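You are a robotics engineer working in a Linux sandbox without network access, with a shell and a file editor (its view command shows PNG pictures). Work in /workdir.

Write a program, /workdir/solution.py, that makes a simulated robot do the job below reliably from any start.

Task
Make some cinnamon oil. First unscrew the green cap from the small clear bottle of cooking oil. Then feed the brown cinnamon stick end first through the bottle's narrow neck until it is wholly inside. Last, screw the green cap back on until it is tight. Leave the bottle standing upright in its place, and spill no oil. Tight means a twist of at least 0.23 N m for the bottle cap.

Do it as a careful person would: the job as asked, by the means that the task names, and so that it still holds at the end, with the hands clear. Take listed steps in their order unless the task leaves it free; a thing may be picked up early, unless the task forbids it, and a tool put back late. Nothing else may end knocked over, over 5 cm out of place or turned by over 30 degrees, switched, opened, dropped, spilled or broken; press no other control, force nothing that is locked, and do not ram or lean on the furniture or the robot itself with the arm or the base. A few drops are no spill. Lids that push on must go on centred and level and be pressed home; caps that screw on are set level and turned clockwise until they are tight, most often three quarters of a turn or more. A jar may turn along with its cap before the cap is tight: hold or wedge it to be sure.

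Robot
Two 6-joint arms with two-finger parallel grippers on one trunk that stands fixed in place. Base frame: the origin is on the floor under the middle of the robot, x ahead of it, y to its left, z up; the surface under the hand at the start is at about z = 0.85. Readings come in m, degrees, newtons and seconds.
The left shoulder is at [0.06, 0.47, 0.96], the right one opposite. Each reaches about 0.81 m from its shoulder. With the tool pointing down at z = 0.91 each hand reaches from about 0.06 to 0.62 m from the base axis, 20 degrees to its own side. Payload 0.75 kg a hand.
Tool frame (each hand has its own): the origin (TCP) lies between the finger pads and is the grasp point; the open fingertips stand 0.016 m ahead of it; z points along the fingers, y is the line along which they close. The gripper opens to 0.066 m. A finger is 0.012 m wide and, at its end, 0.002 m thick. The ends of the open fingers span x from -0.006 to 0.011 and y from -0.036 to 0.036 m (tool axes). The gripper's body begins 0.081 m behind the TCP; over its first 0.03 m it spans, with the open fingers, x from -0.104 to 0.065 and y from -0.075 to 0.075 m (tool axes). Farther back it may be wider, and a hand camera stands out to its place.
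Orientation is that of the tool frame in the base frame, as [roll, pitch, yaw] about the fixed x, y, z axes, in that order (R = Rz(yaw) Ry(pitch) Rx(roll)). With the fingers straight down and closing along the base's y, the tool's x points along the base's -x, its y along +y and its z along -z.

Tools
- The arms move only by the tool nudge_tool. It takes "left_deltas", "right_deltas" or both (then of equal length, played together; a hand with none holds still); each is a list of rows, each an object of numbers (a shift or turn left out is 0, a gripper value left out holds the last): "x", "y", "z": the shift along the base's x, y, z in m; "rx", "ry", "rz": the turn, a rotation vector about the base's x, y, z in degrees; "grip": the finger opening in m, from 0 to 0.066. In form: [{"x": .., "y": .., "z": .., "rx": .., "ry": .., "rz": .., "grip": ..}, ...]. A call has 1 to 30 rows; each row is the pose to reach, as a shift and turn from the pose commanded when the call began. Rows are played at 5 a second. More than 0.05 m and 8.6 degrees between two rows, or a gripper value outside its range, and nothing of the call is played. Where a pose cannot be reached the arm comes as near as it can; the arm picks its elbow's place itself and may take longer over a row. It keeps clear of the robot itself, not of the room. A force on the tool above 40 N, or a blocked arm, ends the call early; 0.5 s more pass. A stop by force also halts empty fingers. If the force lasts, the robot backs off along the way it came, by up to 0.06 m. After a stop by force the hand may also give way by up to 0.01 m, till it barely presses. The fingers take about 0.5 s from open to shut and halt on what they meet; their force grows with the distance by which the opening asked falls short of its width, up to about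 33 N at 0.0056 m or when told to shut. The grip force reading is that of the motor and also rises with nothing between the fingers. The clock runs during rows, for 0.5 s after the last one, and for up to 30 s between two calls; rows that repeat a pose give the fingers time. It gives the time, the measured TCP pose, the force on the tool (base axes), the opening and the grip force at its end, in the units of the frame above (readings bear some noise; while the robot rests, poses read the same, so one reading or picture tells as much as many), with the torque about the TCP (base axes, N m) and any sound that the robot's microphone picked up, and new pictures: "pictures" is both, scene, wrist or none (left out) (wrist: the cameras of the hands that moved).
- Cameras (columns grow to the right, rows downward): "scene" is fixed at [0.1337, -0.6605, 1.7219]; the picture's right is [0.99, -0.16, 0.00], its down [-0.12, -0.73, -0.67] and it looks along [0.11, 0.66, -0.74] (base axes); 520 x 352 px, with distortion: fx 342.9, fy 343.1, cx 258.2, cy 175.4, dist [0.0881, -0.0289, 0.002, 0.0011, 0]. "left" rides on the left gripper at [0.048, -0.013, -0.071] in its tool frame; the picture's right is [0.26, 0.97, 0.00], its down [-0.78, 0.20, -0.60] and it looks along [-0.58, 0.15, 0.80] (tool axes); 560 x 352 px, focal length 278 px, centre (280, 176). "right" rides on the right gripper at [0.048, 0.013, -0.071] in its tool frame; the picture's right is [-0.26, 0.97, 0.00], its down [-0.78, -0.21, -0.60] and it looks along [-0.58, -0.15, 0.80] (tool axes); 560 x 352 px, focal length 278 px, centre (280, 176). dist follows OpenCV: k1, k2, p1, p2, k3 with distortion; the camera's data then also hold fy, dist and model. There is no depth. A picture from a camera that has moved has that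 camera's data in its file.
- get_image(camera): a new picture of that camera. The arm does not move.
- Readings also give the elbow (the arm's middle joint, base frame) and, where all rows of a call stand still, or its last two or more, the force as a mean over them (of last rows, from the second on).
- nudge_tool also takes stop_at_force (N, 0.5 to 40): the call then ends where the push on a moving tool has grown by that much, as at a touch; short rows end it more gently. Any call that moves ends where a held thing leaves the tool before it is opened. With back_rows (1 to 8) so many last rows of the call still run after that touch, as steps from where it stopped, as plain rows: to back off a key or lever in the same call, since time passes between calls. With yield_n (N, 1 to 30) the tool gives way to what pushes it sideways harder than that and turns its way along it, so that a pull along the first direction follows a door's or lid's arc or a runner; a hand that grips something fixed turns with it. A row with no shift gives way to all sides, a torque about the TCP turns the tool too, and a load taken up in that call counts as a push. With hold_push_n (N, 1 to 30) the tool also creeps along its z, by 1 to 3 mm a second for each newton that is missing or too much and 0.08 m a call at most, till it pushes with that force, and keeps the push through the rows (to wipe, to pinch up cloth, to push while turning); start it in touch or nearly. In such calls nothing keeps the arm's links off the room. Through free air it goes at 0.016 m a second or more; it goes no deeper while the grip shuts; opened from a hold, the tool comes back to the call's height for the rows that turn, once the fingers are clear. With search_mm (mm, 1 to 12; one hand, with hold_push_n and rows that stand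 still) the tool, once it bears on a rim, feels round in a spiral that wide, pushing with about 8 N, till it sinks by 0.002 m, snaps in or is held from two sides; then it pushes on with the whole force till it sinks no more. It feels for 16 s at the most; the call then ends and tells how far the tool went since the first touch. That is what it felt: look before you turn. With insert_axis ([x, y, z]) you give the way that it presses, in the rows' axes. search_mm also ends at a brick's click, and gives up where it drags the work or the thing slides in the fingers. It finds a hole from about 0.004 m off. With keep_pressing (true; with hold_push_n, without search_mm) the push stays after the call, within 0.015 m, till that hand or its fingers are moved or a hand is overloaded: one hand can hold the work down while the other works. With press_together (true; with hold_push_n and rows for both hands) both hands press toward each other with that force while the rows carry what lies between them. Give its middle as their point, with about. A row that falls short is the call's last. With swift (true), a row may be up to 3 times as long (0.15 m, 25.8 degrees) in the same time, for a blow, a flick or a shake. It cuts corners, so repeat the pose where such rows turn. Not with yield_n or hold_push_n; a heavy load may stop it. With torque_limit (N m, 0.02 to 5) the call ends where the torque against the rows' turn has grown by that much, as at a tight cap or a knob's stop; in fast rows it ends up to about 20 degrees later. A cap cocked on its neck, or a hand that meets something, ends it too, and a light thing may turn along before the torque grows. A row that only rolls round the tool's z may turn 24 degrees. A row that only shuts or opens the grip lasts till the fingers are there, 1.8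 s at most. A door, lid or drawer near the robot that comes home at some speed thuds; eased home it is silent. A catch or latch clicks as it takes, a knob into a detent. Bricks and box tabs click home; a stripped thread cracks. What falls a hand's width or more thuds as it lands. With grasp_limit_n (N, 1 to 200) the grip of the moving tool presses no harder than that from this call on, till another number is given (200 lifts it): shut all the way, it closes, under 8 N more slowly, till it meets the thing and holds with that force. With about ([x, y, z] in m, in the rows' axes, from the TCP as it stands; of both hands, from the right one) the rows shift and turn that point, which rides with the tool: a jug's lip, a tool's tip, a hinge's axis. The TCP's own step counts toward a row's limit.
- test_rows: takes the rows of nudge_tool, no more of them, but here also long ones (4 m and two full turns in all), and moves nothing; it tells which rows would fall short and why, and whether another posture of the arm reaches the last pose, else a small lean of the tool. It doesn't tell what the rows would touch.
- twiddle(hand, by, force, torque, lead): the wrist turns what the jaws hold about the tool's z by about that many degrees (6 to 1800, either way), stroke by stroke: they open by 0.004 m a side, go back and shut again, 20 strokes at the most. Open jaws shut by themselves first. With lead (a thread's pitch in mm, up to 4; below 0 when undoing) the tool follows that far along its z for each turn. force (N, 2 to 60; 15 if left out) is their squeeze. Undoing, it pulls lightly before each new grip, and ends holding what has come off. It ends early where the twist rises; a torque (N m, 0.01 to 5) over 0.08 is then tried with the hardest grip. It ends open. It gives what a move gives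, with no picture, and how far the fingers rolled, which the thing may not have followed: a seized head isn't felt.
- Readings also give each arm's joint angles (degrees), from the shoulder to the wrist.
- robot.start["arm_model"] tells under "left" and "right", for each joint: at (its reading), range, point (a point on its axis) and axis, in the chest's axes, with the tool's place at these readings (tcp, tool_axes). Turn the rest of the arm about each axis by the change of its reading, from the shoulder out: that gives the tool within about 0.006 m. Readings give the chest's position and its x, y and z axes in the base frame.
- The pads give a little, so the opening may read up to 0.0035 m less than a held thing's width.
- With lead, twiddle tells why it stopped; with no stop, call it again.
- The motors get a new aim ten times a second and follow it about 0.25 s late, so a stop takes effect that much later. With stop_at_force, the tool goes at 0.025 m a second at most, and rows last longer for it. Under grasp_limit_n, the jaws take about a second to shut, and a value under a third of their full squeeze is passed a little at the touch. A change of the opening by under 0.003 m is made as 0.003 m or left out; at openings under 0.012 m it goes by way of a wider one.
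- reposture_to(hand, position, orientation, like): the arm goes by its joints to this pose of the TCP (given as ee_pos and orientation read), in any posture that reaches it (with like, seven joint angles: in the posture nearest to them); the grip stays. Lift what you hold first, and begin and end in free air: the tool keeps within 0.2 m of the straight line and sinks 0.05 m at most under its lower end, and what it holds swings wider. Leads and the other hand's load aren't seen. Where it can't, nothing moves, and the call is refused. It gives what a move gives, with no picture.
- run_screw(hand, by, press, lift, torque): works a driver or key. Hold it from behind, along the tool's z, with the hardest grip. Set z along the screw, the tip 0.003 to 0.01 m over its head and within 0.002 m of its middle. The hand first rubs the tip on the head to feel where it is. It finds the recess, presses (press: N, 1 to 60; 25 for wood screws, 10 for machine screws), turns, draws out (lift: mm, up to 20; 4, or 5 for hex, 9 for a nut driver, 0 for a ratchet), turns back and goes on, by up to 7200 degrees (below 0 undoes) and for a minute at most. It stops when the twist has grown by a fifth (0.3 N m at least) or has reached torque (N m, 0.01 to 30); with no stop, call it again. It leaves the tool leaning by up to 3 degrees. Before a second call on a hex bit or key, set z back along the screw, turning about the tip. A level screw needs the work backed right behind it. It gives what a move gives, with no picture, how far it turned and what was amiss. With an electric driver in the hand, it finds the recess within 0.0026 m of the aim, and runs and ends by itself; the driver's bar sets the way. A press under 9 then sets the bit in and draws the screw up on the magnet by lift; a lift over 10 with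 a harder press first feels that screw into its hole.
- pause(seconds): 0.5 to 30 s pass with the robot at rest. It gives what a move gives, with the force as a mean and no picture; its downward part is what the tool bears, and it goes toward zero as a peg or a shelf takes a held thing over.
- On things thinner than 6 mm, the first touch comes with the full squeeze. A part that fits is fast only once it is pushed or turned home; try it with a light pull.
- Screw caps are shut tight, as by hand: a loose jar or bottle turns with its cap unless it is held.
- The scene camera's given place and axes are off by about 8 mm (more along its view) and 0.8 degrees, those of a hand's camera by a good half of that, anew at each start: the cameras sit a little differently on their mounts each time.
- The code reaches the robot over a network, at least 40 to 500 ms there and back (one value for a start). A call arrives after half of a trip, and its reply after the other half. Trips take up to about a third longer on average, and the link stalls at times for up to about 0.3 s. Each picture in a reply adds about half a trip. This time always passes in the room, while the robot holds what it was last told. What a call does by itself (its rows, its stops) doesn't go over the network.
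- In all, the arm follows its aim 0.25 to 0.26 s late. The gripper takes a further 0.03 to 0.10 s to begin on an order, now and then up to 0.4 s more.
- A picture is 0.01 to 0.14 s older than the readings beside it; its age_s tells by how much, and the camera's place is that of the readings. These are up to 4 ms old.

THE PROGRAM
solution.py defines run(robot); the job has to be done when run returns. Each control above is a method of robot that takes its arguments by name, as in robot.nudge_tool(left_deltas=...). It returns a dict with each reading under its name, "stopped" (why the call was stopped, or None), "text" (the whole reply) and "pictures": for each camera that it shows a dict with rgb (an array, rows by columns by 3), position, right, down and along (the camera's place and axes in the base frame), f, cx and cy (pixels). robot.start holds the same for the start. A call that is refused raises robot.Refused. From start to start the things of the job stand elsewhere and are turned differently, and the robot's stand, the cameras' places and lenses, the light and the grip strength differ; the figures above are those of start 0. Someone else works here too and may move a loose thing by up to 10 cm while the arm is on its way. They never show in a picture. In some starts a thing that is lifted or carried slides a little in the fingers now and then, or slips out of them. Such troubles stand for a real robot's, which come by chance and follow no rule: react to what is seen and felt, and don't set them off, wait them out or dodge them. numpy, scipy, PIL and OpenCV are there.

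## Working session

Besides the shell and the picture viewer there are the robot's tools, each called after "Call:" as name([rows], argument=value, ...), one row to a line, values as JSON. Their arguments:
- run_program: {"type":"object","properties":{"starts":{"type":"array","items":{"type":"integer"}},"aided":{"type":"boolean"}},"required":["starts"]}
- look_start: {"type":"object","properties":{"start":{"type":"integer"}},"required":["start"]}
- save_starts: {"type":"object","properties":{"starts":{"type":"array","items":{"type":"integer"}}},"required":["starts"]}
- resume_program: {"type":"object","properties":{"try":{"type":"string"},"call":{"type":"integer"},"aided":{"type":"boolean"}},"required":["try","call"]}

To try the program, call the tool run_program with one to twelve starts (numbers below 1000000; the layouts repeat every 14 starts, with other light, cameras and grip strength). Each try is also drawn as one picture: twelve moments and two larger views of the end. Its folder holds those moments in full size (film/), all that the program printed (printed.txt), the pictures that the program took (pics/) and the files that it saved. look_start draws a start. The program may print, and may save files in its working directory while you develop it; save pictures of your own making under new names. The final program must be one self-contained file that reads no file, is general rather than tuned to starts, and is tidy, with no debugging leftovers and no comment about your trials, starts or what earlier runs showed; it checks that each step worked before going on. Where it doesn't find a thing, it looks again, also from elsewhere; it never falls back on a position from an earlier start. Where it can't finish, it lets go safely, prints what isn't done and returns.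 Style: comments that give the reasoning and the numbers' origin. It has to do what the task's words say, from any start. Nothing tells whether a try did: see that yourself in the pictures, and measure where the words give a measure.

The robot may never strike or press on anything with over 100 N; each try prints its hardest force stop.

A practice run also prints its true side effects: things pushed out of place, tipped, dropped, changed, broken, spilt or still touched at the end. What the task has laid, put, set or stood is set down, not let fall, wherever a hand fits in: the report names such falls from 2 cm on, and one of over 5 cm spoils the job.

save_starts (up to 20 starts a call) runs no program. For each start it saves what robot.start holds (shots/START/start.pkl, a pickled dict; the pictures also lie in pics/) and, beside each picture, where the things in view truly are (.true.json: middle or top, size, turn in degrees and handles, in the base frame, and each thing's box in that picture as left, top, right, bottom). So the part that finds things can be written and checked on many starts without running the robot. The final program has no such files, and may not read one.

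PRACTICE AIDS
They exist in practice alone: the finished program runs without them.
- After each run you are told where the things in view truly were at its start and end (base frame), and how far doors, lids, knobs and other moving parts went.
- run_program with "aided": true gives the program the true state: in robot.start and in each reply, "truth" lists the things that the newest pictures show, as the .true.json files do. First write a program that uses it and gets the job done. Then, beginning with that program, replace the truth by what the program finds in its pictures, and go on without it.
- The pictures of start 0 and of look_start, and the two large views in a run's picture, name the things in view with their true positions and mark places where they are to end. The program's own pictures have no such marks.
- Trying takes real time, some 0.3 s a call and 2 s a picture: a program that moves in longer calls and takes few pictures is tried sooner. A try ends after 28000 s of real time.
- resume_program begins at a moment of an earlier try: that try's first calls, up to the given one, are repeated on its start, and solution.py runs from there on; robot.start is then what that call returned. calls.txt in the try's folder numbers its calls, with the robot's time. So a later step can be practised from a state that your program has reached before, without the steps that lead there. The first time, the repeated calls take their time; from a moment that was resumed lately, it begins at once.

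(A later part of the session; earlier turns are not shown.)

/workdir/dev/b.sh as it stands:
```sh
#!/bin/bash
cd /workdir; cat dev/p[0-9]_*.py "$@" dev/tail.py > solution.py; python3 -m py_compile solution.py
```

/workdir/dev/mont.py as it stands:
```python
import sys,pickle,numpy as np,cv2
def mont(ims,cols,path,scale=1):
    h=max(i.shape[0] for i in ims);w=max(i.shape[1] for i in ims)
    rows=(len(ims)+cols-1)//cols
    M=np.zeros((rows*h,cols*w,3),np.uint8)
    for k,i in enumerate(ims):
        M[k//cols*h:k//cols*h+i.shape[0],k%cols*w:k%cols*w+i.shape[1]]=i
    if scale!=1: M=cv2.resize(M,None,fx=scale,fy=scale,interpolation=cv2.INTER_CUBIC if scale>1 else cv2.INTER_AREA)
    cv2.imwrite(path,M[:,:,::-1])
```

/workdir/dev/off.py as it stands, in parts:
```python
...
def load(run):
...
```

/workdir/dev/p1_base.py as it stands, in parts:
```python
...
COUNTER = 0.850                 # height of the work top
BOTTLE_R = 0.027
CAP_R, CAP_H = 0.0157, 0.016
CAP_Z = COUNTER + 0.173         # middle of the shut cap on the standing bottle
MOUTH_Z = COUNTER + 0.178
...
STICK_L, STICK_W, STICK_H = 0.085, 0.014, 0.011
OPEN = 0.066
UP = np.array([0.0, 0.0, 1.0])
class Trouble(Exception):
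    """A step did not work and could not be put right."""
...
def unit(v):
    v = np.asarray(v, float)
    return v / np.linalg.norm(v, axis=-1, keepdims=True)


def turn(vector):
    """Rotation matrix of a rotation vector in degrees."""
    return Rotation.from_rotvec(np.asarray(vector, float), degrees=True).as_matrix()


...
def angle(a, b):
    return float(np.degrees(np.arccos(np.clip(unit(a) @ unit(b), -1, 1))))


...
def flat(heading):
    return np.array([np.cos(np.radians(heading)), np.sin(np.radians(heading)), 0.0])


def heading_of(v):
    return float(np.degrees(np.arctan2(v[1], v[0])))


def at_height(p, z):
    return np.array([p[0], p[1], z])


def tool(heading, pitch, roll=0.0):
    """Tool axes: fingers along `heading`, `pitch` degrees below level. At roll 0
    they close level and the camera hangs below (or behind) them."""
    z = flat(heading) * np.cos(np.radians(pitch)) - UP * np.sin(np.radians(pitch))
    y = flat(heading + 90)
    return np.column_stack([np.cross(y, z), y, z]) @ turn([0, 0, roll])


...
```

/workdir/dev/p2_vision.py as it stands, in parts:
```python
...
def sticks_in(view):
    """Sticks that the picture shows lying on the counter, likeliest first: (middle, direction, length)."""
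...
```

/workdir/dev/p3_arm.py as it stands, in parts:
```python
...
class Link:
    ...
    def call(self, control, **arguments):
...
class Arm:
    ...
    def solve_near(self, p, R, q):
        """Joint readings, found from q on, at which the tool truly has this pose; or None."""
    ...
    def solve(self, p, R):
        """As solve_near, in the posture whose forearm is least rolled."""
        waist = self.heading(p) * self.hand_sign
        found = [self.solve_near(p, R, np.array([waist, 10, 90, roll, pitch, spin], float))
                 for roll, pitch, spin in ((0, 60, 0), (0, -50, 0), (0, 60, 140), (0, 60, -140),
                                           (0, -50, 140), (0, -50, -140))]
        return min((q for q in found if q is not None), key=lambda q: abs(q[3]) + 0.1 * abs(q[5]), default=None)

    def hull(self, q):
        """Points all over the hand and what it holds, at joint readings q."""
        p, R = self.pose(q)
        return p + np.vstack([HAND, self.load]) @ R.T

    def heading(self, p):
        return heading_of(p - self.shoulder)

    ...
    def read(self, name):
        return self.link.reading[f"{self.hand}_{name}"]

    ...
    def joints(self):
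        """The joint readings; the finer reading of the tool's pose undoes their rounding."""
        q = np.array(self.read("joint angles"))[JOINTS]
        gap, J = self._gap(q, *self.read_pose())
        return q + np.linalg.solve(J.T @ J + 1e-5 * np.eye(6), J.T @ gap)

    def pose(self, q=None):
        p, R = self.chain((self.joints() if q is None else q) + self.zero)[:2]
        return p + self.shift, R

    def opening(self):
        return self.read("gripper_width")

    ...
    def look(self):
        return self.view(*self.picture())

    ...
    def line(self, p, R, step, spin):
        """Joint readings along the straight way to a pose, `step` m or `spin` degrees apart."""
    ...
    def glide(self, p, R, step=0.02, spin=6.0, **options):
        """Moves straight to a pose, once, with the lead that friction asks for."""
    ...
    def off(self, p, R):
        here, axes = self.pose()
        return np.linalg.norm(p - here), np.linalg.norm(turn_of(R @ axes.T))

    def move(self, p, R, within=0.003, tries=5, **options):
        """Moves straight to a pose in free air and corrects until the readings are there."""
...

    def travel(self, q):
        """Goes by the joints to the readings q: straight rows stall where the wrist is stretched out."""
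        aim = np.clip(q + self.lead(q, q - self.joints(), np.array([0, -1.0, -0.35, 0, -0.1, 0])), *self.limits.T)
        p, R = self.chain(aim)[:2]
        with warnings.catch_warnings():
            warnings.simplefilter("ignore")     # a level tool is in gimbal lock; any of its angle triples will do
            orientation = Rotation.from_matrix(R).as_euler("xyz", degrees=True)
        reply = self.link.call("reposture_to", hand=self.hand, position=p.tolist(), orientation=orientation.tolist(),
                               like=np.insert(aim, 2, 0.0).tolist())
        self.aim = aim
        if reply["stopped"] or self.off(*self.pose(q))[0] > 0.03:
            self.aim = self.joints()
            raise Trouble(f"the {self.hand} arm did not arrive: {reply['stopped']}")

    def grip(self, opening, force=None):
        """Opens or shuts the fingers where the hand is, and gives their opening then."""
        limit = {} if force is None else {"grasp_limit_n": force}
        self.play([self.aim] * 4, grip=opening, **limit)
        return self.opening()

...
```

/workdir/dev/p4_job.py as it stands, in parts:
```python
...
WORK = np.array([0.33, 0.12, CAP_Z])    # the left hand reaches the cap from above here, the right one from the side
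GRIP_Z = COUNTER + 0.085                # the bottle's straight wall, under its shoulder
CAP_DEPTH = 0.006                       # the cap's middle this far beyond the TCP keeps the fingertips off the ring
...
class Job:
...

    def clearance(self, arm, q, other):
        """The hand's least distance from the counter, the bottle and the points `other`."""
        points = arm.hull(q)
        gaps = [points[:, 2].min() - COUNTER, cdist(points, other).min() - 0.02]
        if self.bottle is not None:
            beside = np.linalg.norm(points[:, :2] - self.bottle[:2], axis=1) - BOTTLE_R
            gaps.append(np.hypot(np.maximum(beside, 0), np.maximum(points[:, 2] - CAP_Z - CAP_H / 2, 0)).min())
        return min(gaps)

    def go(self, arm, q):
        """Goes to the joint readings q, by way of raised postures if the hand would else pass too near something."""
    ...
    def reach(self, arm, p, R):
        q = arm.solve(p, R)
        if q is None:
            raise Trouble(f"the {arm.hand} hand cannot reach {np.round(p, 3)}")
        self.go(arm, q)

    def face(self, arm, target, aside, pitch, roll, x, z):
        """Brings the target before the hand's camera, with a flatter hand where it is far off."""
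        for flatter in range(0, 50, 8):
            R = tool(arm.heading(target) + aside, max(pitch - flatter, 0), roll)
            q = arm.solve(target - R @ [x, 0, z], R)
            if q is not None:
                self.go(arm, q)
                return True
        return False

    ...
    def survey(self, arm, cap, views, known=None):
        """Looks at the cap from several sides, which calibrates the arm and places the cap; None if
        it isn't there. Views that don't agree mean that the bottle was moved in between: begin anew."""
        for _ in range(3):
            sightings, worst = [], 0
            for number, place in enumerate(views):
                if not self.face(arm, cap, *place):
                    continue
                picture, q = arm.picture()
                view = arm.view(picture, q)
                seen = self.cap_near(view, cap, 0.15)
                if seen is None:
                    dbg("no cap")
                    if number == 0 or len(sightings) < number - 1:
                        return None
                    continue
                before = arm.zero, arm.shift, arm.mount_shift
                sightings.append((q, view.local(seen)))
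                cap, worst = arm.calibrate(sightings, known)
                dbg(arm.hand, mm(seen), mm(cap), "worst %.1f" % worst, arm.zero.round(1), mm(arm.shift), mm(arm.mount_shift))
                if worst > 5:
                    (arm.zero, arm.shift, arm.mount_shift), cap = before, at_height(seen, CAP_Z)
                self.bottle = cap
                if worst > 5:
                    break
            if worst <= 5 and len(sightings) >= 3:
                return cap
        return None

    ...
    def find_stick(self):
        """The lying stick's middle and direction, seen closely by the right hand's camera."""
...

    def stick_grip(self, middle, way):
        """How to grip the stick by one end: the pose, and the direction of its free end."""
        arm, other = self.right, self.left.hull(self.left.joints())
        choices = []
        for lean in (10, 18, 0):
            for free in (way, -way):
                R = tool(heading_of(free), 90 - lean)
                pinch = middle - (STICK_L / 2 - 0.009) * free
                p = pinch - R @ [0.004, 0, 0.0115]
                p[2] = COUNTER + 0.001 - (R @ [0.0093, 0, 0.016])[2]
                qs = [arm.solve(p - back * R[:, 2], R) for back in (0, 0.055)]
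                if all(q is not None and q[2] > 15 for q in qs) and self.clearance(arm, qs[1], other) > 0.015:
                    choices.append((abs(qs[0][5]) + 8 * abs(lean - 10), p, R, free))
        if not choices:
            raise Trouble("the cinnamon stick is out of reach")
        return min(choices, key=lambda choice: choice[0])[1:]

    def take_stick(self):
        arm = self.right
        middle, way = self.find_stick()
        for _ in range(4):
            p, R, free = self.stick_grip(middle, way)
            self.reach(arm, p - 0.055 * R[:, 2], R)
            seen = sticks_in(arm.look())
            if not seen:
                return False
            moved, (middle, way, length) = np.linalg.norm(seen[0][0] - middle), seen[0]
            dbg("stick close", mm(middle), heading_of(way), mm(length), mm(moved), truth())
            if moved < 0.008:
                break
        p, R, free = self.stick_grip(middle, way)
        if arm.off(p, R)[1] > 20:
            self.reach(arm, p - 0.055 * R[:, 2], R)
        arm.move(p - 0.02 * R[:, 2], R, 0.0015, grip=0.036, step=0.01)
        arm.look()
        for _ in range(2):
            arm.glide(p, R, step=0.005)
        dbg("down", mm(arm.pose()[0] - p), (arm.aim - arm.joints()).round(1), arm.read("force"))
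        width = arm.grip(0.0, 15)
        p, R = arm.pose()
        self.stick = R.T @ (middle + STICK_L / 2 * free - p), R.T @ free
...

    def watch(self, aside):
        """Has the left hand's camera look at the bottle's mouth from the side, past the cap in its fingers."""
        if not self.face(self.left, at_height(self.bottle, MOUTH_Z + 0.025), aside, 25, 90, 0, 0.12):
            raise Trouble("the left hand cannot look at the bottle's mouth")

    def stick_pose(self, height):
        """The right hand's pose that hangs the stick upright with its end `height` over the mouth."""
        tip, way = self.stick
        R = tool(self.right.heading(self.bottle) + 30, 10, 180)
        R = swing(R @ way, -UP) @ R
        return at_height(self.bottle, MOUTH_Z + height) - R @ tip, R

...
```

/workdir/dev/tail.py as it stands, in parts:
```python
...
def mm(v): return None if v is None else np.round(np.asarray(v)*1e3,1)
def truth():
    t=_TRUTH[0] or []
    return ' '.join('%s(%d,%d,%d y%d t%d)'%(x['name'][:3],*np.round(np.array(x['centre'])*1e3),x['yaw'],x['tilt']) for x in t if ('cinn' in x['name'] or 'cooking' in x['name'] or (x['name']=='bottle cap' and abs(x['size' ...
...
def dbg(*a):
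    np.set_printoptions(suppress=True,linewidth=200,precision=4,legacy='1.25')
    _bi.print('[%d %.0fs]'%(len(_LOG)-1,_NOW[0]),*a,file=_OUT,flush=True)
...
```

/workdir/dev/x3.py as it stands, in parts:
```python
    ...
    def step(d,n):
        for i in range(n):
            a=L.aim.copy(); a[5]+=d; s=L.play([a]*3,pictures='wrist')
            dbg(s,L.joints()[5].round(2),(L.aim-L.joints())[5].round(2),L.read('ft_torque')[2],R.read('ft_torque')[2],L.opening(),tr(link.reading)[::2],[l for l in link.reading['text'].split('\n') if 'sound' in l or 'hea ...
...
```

```bash
cd /workdir; cut -c1-260 $(ls -d runs/* | tail -1)/dbg.txt
```

```text
[0 0s] ===== check_cameras call 0
[2 3s] left mount [-1.2  2.   3.1] [ 0.6 -0.1  0.1] 0.925
[4 7s] right mount [-5.1  1.3 -3.4] [-0.  -0.4 -0.2] 0.975
[4 7s] ===== fetch_bottle call 4
[5 7s] guess [ 312.    53.2 1023. ]
[5 7s] go right [64. -9. 96.  0. 53. -0.] 1 room 0.027
[8 11s] right [ 303.2   74.5 1034. ] [ 300.9   68.9 1023. ] worst 0.1 [-0.   0.2  0.2 -0.1  1.3 -0.1] [ 0.  -0.  -0.5] [0. 0. 0.]
[8 11s] go right [68.  6. 83. -2. 49. 73.] 1 room 0.027
[11 14s] right [ 293.1   61.1 1023.5] [ 295.6   54.8 1023. ] worst 1.6 [-0.  -0.2  0.  -1.   3.1 -3.1] [-0.  -0.   0.5] [ 0.1  0.2 -0. ]
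[11 14s] go right [ 64.   4.  87.   3.  46. -70.] 1 room 0.027
[14 18s] right [ 298.2   56.8 1021.7] [ 302.1   53.6 1023. ] worst 1.5 [ 0.  -0.2  0.  -2.3  3.1 -3. ] [0.  0.  0.6] [-0.3  0.3 -0. ]
[14 18s] go right [ 40.   5. 130. -61. -56.  43.] 1 room 0.027
[17 22s] right [ 306.2   59.1 1025.2] [ 303.8   54.5 1023. ] worst 1.5 [-0.  -0.1 -0.1 -2.7  2.9 -3.3] [ 0. -0. -0.] [-0.2  0.2 -0.1]
[17 22s] go right [ 90.   5. 130.  66. -56. -37.] 1 room 0.027
[20 26s] right [ 311.4   60.3 1025.5] [ 304.4   55.6 1023. ] worst 2.3 [-0.   0.  -0.3 -2.7  2.9 -3.4] [-0.   0.  -0.9] [-0.1  0.2 -0.3]
[20 26s] go right [ 65.   4. 147.   3. -58.   3.] 1 room 0.027
[23 30s] right [ 305.7   57.9 1024.5] [ 304.3   55.4 1023. ] worst 2.3 [-0.   0.  -0.3 -2.7  2.9 -3.4] [ 0.  -0.  -0.5] [-0.1  0.2 -0.4]
[23 30s] go right [ 65.  21. 129.   3. -58.   3.] 1 room 0.025
[26 32s] before bottle [ 305.8   55.7 1023.8] moved 1.5
[33 42s] bottle grip 0.0498 32.8 [-1.   0.9 -0.1]
[44 57s] set down [330.2 120.8 934.7] 0.0498 coo(328,127,939 y-154 t0) cin(459,-28,856 y14 t0) bot(328,127,1024 y-154 t0)
[44 57s] ===== unscrew call 37
[44 57s] go left [ 52. -29. 111.   0.  63.  -0.] 1 room 0.027
[47 60s] left [ 336.4  132.  1016. ] [ 330.3  120.9 1023. ] worst 0.1 [ 0.1 -0.1 -0.2  1.6 -1.  -0.2] [-1.7 -1.3  0.4] [-0. -0. -0.]
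[47 60s] go left [ 66. -12. 105. -26.  63.  46.] 1 room 0.023
[50 63s] left [ 329.8  119.3 1026.4] [ 330.1  120.7 1023. ] worst 0.2 [-0.1 -0.  -0.1  2.7 -1.4 -0.3] [1.  2.4 0. ] [-0.  0.  0.]
[50 63s] go left [ 38. -12. 105.  21.  63. -45.] 1 room 0.024
[53 66s] left [ 329.7  121.3 1020.9] [ 330.   120.7 1023. ] worst 0.4 [-0.1 -0.1 -0.1  3.2 -1.2  1.2] [2.6 2.  0.5] [ 0.   0.1 -0.1]
[53 66s] go left [ 53.  20.  50.  -3. 111.  -1.] 1 room 0.027
[56 69s] left [ 329.6  121.7 1021.9] [ 329.9  120.8 1023. ] worst 0.5 [-0.1 -0.3  0.2  3.2 -1.4  1.5] [3.4 0.9 0.9] [-0.   0.1 -0.2]
[56 69s] go left [  53.   17.   65.   -3.   99. -111.] 1 room 0.020
[59 73s] left [ 331.6  120.9 1024.8] [ 330.   120.7 1023. ] worst 0.7 [-0.1 -0.3  0.3  3.2 -1.5  1.8] [2.7 1.4 1. ] [-0.4  0.1 -0.1]
[59 73s] go left [ 53.  17.  65.  -3. 100. 109.] 2 room 0.018
[63 79s] left [ 329.4  120.7 1023.2] [ 330.   120.7 1023. ] worst 0.9 [-0.1 -0.2  0.3  3.2 -1.4  1.7] [3.  1.3 1. ] [-0.5 -0.  -0.2]
[63 79s] go left [53. 17. 68. -3. 96. 12.] 1 room 0.010
[69 85s] cap in fingers [-1.4  0.7  5.8] 0.9
[72 89s] cap in fingers [ 1.1 -0.9  5.8] 0.85
[76 92s] cap in fingers [-0.2 -0.3  5. ] 0.82
[77 94s] cap grip 0.0304 32.7 [-0.1 -0.1  0. ] coo(328,126,939 y-154 t0) cin(459,-28,856 y14 t0) bot(328,126,1024 y-154 t0)
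[78 97s] broke [-0.25, -0.3, -0.09] 0.0304 coo(328,126,939 y-153 t0) cin(459,-28,856 y14 t0) bot(328,126,1024 y-124 t0)
[79 103s] turned [-0.07, -0.14, 0.03] 0.0304 coo(328,126,939 y-153 t0) cin(459,-28,856 y14 t0) bot(328,126,1029 y-178 t0)
[80 105s] pull 11.0 0.0 0.0304 coo(328,126,939 y-153 t0) cin(459,-28,856 y14 t0) bot(328,126,1040 y-178 t0)
[83 108s] ring [0.3299 0.1206 1.0116] 0.89
[85 109s] held cap [-0.2  0.5  5.5] 0.92 0.0304 coo(328,126,939 y-153 t0) cin(459,-28,856 y14 t0) bot(328,126,1088 y-178 t0)
[85 109s] ===== put_stick_in call 66
[85 109s] go left [  19.  -26.  129. -115.  -55.   -1.] 1 room 0.025
[85 109s] Traceback (most recent call last):
  File "solution.py", line 1202, in run
    try: (_resume if 'RESUME' in globals() else _run)(_Spy(robot))
         ~~~~~~~~~~~~~~~~~~~~~~~~~~~~~~~~~~~~~~~~~~~~^^^^^^^^^^^^^
  File "solution.py", line 1165, in run
    step(job)
    ~~~~^^^^^
  File "solution.py", line 1114, in put_stick_in
    self.watch(-25)
    ~~~~~~~~~~^^^^^
  File "solution.py", line 1071, in watch
    if not self.face(self.left, at_height(self.bottle, MOUTH_Z + 0.025), aside, 25, 90, 0, 0.12):
           ~~~~~~~~~^^^^^^^^^^^^^^^^^^^^^^^^^^^^^^^^^^^^^^^^^^^^^^^^^^^^^^^^^^^^^^^^^^^^^^^^^^^^
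  File "solution.py", line 755, in face
    self.go(arm, q)
    ~~~~~~~^^^^^^^^
  File "solution.py", line 741, in go
    arm.travel(stop)
    ~~~~~~~~~~^^^^^^
  File "solution.py", line 637, in travel
    reply = self.link.call("reposture_to", hand=self.hand, position=p.tolist(), orientation=orientation.tolist(),
                           like=np.insert(aim, 2, 0.0).tolist())
  File "solution.py", line 451, in call
    raise Trouble(f"the robot refused {control}: {refusal}") from None
<run_path>.Trouble: the robot refused reposture_to: it found no way there; nothing moved
```

```bash
cd /workdir; cat > dev/t7.py <<'E'
exec(open('/workdir/dev/off.py').read().split("if __name__")[0])
m=pickle.load(open('/workdir/runs/014_start0/marks.pkl','rb'))['put_stick_in']
class Rb: start=m['start']
job=Job(Rb); job.__dict__.update(m['job']); job.left.__dict__.update(m['left']); job.right.__dict__.update(m['right'])
arm=job.left; target=at_height(job.bottle,MOUTH_Z+.025)
for pitch in (25,35,45):
  for roll in (90,-90):
    for aside in (-25,0,25):
        R=tool(arm.heading(target)+aside,pitch,roll); p=target-R@[0,0,.12]
        qs=[arm.solve_near(p,R,np.array([53,-10,110,r,pp,s],float)) for r in (-60,0,60) for pp in (60,-50) for s in (-140,0,140)]
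        print(pitch,roll,aside,{tuple(q.round(-0).astype(int).tolist()) for q in qs if q is not None})
arm=job.right
job.stick=np.array([-.07,0,.025]),np.array([-np.cos(.17),0,np.sin(.17)])
for h in (.03,-.05):
    p,R=job.stick_pose(h)
    qs=[arm.solve_near(p,R,np.array([53,10,90,r,pp,s],float)) for r in (-60,0,60) for pp in (60,-50) for s in (-140,0,140)]
    print(h,{tuple(q.round(-0).astype(int).tolist()) for q in qs if q is not None})
E
python3 dev/t7.py
```

```text
25 90 -25 {(19, -26, 129, -115, -55, -1)}
25 90 0 {(54, -40, 137, 173, -16, 93), (54, -40, 137, -7, 19, -88)}
25 90 25 {(88, -25, 128, -72, 59, -1)}
25 -90 -25 {(19, -26, 129, 65, 58, -1)}
25 -90 0 {(54, -40, 137, -7, 19, 92)}
25 -90 25 {(88, -25, 128, 108, -56, -1)}
35 90 -25 {(25, -24, 118, -133, -56, 18), (25, -24, 118, 47, 59, -162)}
35 90 0 {(53, -34, 125, -5, 35, -90)}
35 90 25 {(82, -23, 118, 126, -57, 160), (82, -23, 118, -54, 60, -20)}
35 -90 -25 {(25, -24, 118, 47, 59, 18), (25, -24, 118, -133, -56, -162)}
35 -90 0 {(53, -34, 125, -5, 35, 90)}
35 -90 25 {(82, -24, 118, -54, 60, 160), (82, -24, 118, 126, -57, -20)}
45 90 -25 {(31, -20, 107, 32, 65, -146), (31, -20, 107, -148, -62, 34)}
45 90 0 {(53, -27, 112, -4, 51, -91)}
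45 90 25 {(75, -19, 106, 141, -63, 144), (75, -19, 106, -39, 65, -36)}
45 -90 -25 {(31, -20, 107, 32, 65, 34), (31, -20, 107, -148, -62, -146)}
45 -90 0 {(53, -27, 112, -4, 51, 89)}
45 -90 25 {(75, -19, 106, 141, -63, -36), (75, -19, 106, -39, 65, 143)}
0.03 {(53, 25, 73, -93, -45, -87), (53, 25, 73, 87, 39, 93)}
-0.05 {(53, 29, 82, 101, 40, 73), (53, 29, 82, -79, -45, -107)}
```

```bash
cd /workdir; python3 - <<'E'
s=open('dev/p3_arm.py').read()
s=s.replace("def travel(self, q):","def travel(self, q, splits=2):")
s=s.replace('''        reply = self.link.call("reposture_to", hand=self.hand, position=p.tolist(), orientation=orientation.tolist(),
                               like=np.insert(aim, 2, 0.0).tolist())
''','''        try:
            reply = self.link.call("reposture_to", hand=self.hand, position=p.tolist(), orientation=orientation.tolist(),
                                   like=np.insert(aim, 2, 0.0).tolist())
        except Trouble:
            if not splits:
                raise
            dbg("split")
            for stop in ((self.joints() + q) / 2, q):       # a wide swing is refused, but its halves are not
                self.travel(stop, splits - 1)
            return
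''')
open('dev/p3_arm.py','w').write(s)
s=open('dev/p4_job.py').read()
s=s.replace("aside, 25, 90, 0, 0.12)","aside, 38, -90, 0, 0.12)")
open('dev/p4_job.py','w').write(s)
E
cat > dev/r.sh <<'E'
#!/bin/bash
# usage: r.sh RUN MARK step... [EXTRA=file]
cd /workdir; python3 - "$@" <<'P'
import sys,pickle
a=sys.argv[1:]; m=pickle.load(open(f'/workdir/runs/{a[0]}/marks.pkl','rb'))[a[1]]
open('/workdir/dev/res.py','w').write(f'\nRESUME={a!r}\n'); print('call',m['calls'])
P
dev/b.sh $EXTRA dev/res.py
E
chmod +x dev/r.sh; dev/r.sh 014_start0 put_stick_in put_stick_in screw_on return_bottle
cat > dev/d.sh <<'E'
#!/bin/bash
cd /workdir; r=${1:-$(ls -d runs/* | tail -1 | cut -d/ -f2)}; grep -v '] go \|^    \|^  File' runs/$r/dbg.txt | cut -c1-${2:-240}
E
chmod +x dev/d.sh
```

```text
call 66
```

Call:
resume_program(try="014_start0", call=66, aided=true)

```text
start 0: the program crashed; ended at 125 s after 9 calls; force stops 0; side effects: oil/cap is still touched; picture: runs/015_start0/film.png
truly, at the start (base frame, m): cooking oil bottle middle [0.305, 0.061, 0.939], turned -155.0 degrees; cinnamon stick middle [0.459, -0.028, 0.856], turned 14.0 degrees; saucepan lid middle [0.5, 0.717, 0.965], turned 90.0 degrees; teaspoon middle [0.54, -0.54, 0.857], turned 90.0 degrees; dahlia middle [0.66, 0.388, 0.952], turned -1.0 degrees; bottle cap middle [0.305, 0.061, 1.023], turned -155.0 degrees; bud vase middle [0.633, 0.4, 0.917], turned 0.0 degrees; saucepan middle [0.5, 0.8, 0.899], turned 90.0 degrees; bottle cap middle [0.569, 0.18, 0.961], turned 0.0 degrees
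truly, at the end (base frame, m): cooking oil bottle middle [0.328, 0.126, 0.939], turned -153.0 degrees; cinnamon stick middle [0.514, 0.036, 0.856], turned 15.0 degrees; bottle cap middle [0.307, 0.216, 1.124], turned 66.0 degrees; chilli sauce bottle middle [0.569, 0.18, 0.908], turned 0.0 degrees; bottle cap middle [0.569, 0.18, 0.961], turned 0.0 degrees; ceramic pot middle [0.703, -0.015, 0.902], turned 80.0 degrees; large tray middle [0.713, -0.225, 0.858], turned 0.0 degrees; dahlia middle [0.66, 0.388, 0.952], turned -1.0 degrees; bud vase middle [0.633, 0.4, 0.917], turned 0.0 degrees
Traceback (most recent call last):
  File "solution.py", line 1212, in run
    try: (_resume if 'RESUME' in globals() else _run)(_Spy(robot))
         ~~~~~~~~~~~~~~~~~~~~~~~~~~~~~~~~~~~~~~~~~~~~^^^^^^^^^^^^^
  File "solution.py", line 1210, in _resume
    mark(job,n); (getattr(job,n) if hasattr(job,n) else lambda: globals()[n](job))()
                 ~~~~~~~~~~~~~~~~~~~~~~~~~~~~~~~~~~~~~~~~~~~~~~~~~~~~~~~~~~~~~~~~~^^
  File "solution.py", line 1125, in put_stick_in
    if self.take_stick():
       ~~~~~~~~~~~~~~~^^
  File "solution.py", line 1051, in take_stick
    p, R, free = self.stick_grip(middle, way)
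                 ~~~~~~~~~~~~~~~^^^^^^^^^^^^^
  File "solution.py", line 1044, in stick_grip
    raise Trouble("the cinnamon stick is out of reach")
<run_path>.Trouble: the cinnamon stick is out of reach
```

```bash
cd /workdir; dev/d.sh; python3 dev/off.py $(ls runs | tail -1)
```

```text
[0 0s] ===== put_stick_in call 66
[4 116s] stick guess [465.9 -40.6 855.5]
[8 122s] stick [458.1 -36.7 855.5] -166.76376416940695 89.1
[11 125s] stick close [518.6  28.3 855.5] -165.59880019344217 91.9 88.9 coo(328,126,939 y-153 t0) cin(514,36,856 y15 t0) bot(307,216,1124 y66 t52)
[11 125s] Traceback (most recent call last):
<run_path>.Trouble: the cinnamon stick is out of reach

-1l 4s 7r 10r
```

```bash
cd /workdir; python3 dev/off.py 015_start0 "[4,7,10]" 3 1.1
```

```text
(no output)
```

View /workdir/dev/m.png

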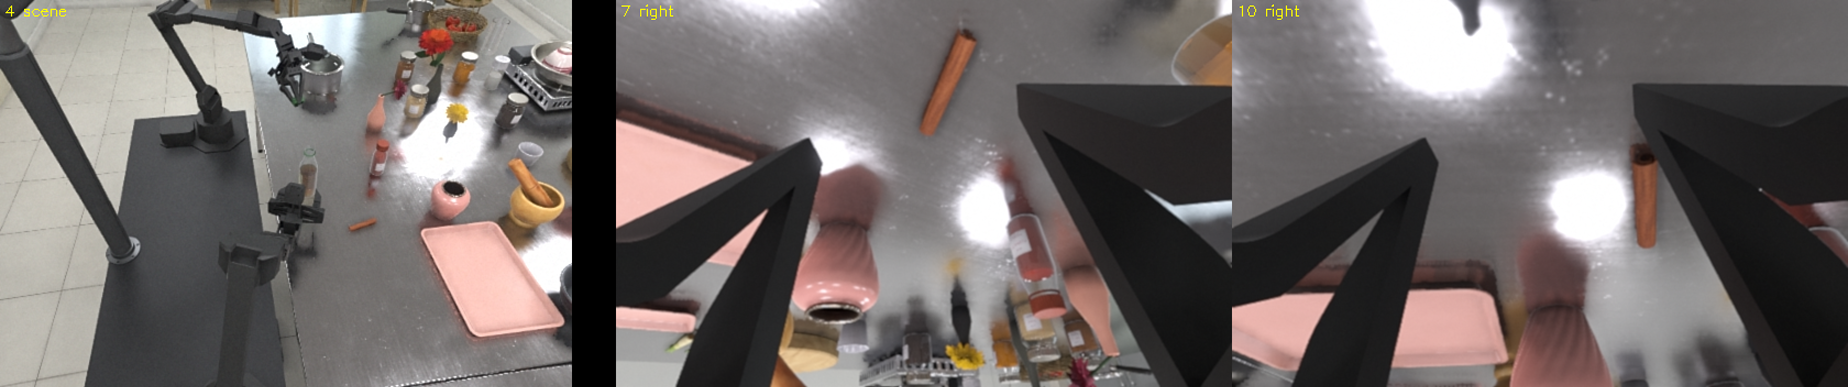

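```bash
cd /workdir; python3 - <<'E'
s=open('dev/p4_job.py').read()
a=s.index('    def stick_grip'); b=s.index('    def watch')
s=s[:a]+'''    def stick_grip(self, middle, way):
        """How to pinch the lying stick: the hand's pose, and the direction of the end that stays free.
        That is None if it can only be had by its middle with a slanting hand, to fetch it nearer."""
        arm = self.right
        # A hand that leans over 18 degrees would later meet the bottle with its camera plate.
        grips = [(4 * abs(lean - 10), lean, 0, STICK_L / 2 - 0.011) for lean in (10, 18, 0)]
        # Fingers that close askew swivel the light stick into line.
        grips += [(500 + lean + 2 * abs(skew), lean, skew, 0) for lean in (25, 33, 40) for skew in range(-45, 46, 15)]
        choices = []
        for free in (way, -way):
            for cost, lean, skew, back in grips:
                R = tool(heading_of(free) + skew, 90 - lean)
                p = middle - back * free - R @ [0.004, 0, 0.0115]       # between the last 9 mm of the pads
                p[2] = COUNTER + 0.001 - (R @ [0.0093, 0, 0.016])[2]    # their lowest corner just off the counter
                choices.append((cost + 0.3 * angle(flat(arm.heading(p)), flat(heading_of(free) + skew)), p, R, free if back else None))
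        for _, p, R, free in sorted(choices, key=lambda choice: choice[0]):
            if np.linalg.norm(p - 0.2 * R[:, 2] - arm.shoulder) < 0.61:
                qs = [arm.solve(p - back * R[:, 2], R) for back in (0, 0.055)]
                if all(q is not None and q[2] > 14 and self.beside_bottle(arm.hull(q)) > 0.015 for q in qs):
                    return p, R, free
        raise Trouble("the cinnamon stick is out of reach")

    def take_stick(self):
        """One attempt to get the stick into the right hand by one end."""
        arm = self.right
        middle, way = self.find_stick()
        p, R, free = self.stick_grip(middle, way)
        for _ in range(4):
            self.reach(arm, p - 0.055 * R[:, 2], R)
            seen = sticks_in(arm.look())
            if not seen:
                return False
            middle, way, length = seen[0]
            p, R, free = self.stick_grip(middle, way)
            dbg("stick close", mm(middle), heading_of(way), mm(length), arm.off(p - 0.055 * R[:, 2], R), free, truth())
            if np.all(np.array(arm.off(p - 0.055 * R[:, 2], R)) < [0.012, 10]):
                break
        else:
            return False
        arm.move(p - 0.02 * R[:, 2], R, 0.0015, grip=0.05 if free is None else 0.036, step=0.01)
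        arm.look()
        for _ in range(2):
            arm.glide(p, R, step=0.005)
        dbg("down", mm(arm.pose()[0] - p), (arm.aim - arm.joints()).round(1), arm.read("force"))
        width = arm.grip(0.0, 15)
        p, R = arm.pose()
        dbg("stick grip", width, arm.read("gripper_force"), truth())
        if free is None and width > 0.007:
            arm.move(p + 0.012 * UP, R, 0.004, step=0.005)
            R = turn(UP * (arm.heading(HANDY) - heading_of(R[:, 2]))) @ R
            p = at_height(HANDY, p[2])
            arm.move(p + 0.012 * UP, R, 0.004, step=0.012)
            arm.move(p, R, 0.002, tries=2, step=0.004)
        if free is None or width < 0.007:
            arm.grip(0.036)
            arm.move(p + 0.05 * UP, R, 0.008, step=0.01, grip=OPEN)
            return False
        self.stick = R.T @ (middle + STICK_L / 2 * free - p), R.T @ free
        arm.load = self.stick[0] - np.outer([0, 0.03], self.stick[1])
        arm.move(p + 0.055 * unit(UP - R[:, 2]), R, 0.008, step=0.01)
        arm.look()
        dbg("stick up", arm.opening(), mm(self.stick[0]), truth())
        return 0.007 < arm.opening() < 0.017

'''+s[b:]
s=s.replace('''    def clearance(self, arm, q, other):
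        """The hand's least distance from the counter, the bottle and the points `other`."""
        points = arm.hull(q)
        gaps = [points[:, 2].min() - COUNTER, cdist(points, other).min() - 0.02]
        if self.bottle is not None:
            beside = np.linalg.norm(points[:, :2] - self.bottle[:2], axis=1) - BOTTLE_R
            gaps.append(np.hypot(np.maximum(beside, 0), np.maximum(points[:, 2] - CAP_Z - CAP_H / 2, 0)).min())
        return min(gaps)
''','''    def beside_bottle(self, points):
        """The points' least distance from the bottle."""
        if self.bottle is None:
            return 1.0
        beside = np.linalg.norm(points[:, :2] - self.bottle[:2], axis=1) - BOTTLE_R
        return np.hypot(np.maximum(beside, 0), np.maximum(points[:, 2] - CAP_Z - CAP_H / 2, 0)).min()

    def clearance(self, arm, q, other):
        """The hand's least distance from the counter, the bottle and the points `other`."""
        points = arm.hull(q)
        return min(points[:, 2].min() - COUNTER, cdist(points, other).min() - 0.02, self.beside_bottle(points))
''')
s=s.replace('''            if q is not None:
                self.go(arm, q)
                return True''','''            if q is not None and self.beside_bottle(arm.hull(q)) > 0.015:
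                self.go(arm, q)
                return True''')
s=s.replace("GRIP_Z = COUNTER","HANDY = np.array([0.40, -0.16, COUNTER])  # here the right hand can take the stick, clear of the bottle\nGRIP_Z = COUNTER")
s=s.replace('''        for _ in range(3):
            if self.take_stick():''','''        for _ in range(6):
            if self.take_stick():''')
open('dev/p4_job.py','w').write(s)
E
dev/r.sh 014_start0 put_stick_in put_stick_in screw_on return_bottle
```

```text
call 66
```

Call:
resume_program(try="014_start0", call=66, aided=true)

```text
start 0: the program crashed; ended at 185 s after 57 calls; force stops 0; side effects: oil/cap is still touched; picture: runs/016_start0/film.png
truly, at the start (base frame, m): cooking oil bottle middle [0.305, 0.061, 0.939], turned -155.0 degrees; cinnamon stick middle [0.459, -0.028, 0.856], turned 14.0 degrees; saucepan lid middle [0.5, 0.717, 0.965], turned 90.0 degrees; teaspoon middle [0.54, -0.54, 0.857], turned 90.0 degrees; dahlia middle [0.66, 0.388, 0.952], turned -1.0 degrees; bottle cap middle [0.305, 0.061, 1.023], turned -155.0 degrees; bud vase middle [0.633, 0.4, 0.917], turned 0.0 degrees; saucepan middle [0.5, 0.8, 0.899], turned 90.0 degrees; bottle cap middle [0.569, 0.18, 0.961], turned 0.0 degrees
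truly, at the end (base frame, m): cooking oil bottle middle [0.328, 0.126, 0.939], turned -153.0 degrees; cinnamon stick middle [0.514, 0.036, 0.856], turned 15.0 degrees; bottle cap middle [0.306, 0.216, 1.126], turned 65.0 degrees; chilli sauce bottle middle [0.569, 0.18, 0.908], turned 0.0 degrees; bottle cap middle [0.569, 0.18, 0.961], turned 0.0 degrees; ceramic pot middle [0.703, -0.015, 0.902], turned 80.0 degrees; large tray middle [0.713, -0.225, 0.858], turned 0.0 degrees; bud vase middle [0.633, 0.4, 0.917], turned 0.0 degrees; dahlia middle [0.66, 0.388, 0.952], turned -1.0 degrees; pestle middle [0.897, -0.046, 0.962], turned 12.0 degrees; mortar middle [0.919, -0.068, 0.9], turned 0.0 degrees
Traceback (most recent call last):
  File "solution.py", line 1233, in run
    try: (_resume if 'RESUME' in globals() else _run)(_Spy(robot))
         ~~~~~~~~~~~~~~~~~~~~~~~~~~~~~~~~~~~~~~~~~~~~^^^^^^^^^^^^^
  File "solution.py", line 1231, in _resume
    mark(job,n); (getattr(job,n) if hasattr(job,n) else lambda: globals()[n](job))()
                 ~~~~~~~~~~~~~~~~~~~~~~~~~~~~~~~~~~~~~~~~~~~~~~~~~~~~~~~~~~~~~~~~~^^
  File "solution.py", line 1150, in put_stick_in
    raise Trouble("the cinnamon stick could not be picked up")
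<run_path>.Trouble: the cinnamon stick could not be picked up
```

```bash
cd /workdir; dev/d.sh; python3 dev/off.py $(ls runs | tail -1)
```

```text
[0 0s] ===== put_stick_in call 66
[4 116s] stick guess [466.3 -40.4 855.5]
[8 122s] stick [457.8 -37.  855.5] -166.74359552907256 89.4
[11 125s] stick close [518.2  28.  855.5] -165.54691958032748 91.7 (0.09502198787127532, 23.254963477780464) None coo(328,126,939 y-153 t0) cin(514,36,856 y15 t0) bot(307,215,1124 y65 t52)
[16 129s] stick guess [466.3 -40.4 855.5]
[19 132s] stick [514.5  27.  855.5] -165.05154516505974 90.4
[22 135s] stick close [518.8  29.7 855.5] -166.04496487141165 95.1 (0.02093031769536257, 15.300422029636628) None coo(328,126,939 y-153 t0) cin(514,36,856 y15 t0) bot(307,216,1124 y65 t52)
[27 139s] stick guess [466.3 -40.4 855.5]
[30 142s] stick [514.8  26.6 855.5] -165.09240794836683 90.7
[33 145s] stick close [519.1  30.2 855.5] -166.1193403658204 96.3 (0.021286522968315316, 15.515385721025597) None coo(328,126,939 y-153 t0) cin(514,36,856 y15 t0) bot(306,216,1125 y65 t52)
[38 150s] stick guess [466.3 -40.4 855.5]
[41 152s] stick [514.9  26.6 855.5] -165.260992132186 90.2
[44 156s] stick close [522.7  31.7 855.5] -166.1070017468911 98.2 (0.02489178702710866, 15.51085770164896) None coo(328,126,939 y-153 t0) cin(514,36,856 y15 t0) bot(306,216,1125 y65 t52)
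[49 160s] stick guess [337.9 147.8 855.5]
[53 164s] stick [514.3  25.8 855.5] -166.30706000544725 88.8
[60 171s] stick guess [337.3 147.9 855.5]
[65 176s] stick [514.2  25.9 855.5] -166.23795105245802 89.0
[70 181s] stick close [518.8  29.3 855.5] -166.86458792693185 91.6 (0.021610761856644418, 15.309925938899594) None coo(328,126,939 y-153 t0) cin(514,36,856 y15 t0) bot(306,216,1126 y65 t52)
[74 185s] Traceback (most recent call last):
<run_path>.Trouble: the cinnamon stick could not be picked up

-1l 4s 7r 10r 13r 16s 18r 21r 24r 27s 29r 32r 35r 38s 40r 43r 46r 49s 52r 57r 60s 64r 69r 72r
```

```bash
cd /workdir; python3 dev/off.py 016_start0 "[13,16,18,21,24,43,46,52,72]" 3 1.0; grep "] go" runs/016_start0/dbg.txt | head -9
```

```text
[0 0s] go left [ 26. -23. 115.  42.  60.  23.] 1 room 0.025
[4 116s] go right [47. 20. 74.  3. 69.  3.] 2 room 0.019
[8 122s] go right [52. 38. 60. -4. 72. 43.] 1 room 0.027
[11 125s] go right [ 55.  49.  47. -21.  58.  52.] 1 room 0.027
[16 129s] go right [47. 20. 74.  3. 69.  3.] 1 room 0.027
[19 132s] go right [53. 59. 22. -8. 82. 41.] 1 room 0.027
[22 135s] go right [ 55.  49.  46. -22.  59.  52.] 1 room 0.027
[27 139s] go right [47. 20. 74.  3. 69.  3.] 1 room 0.027
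[30 142s] go right [53. 59. 22. -8. 82. 41.] 1 room 0.027
```

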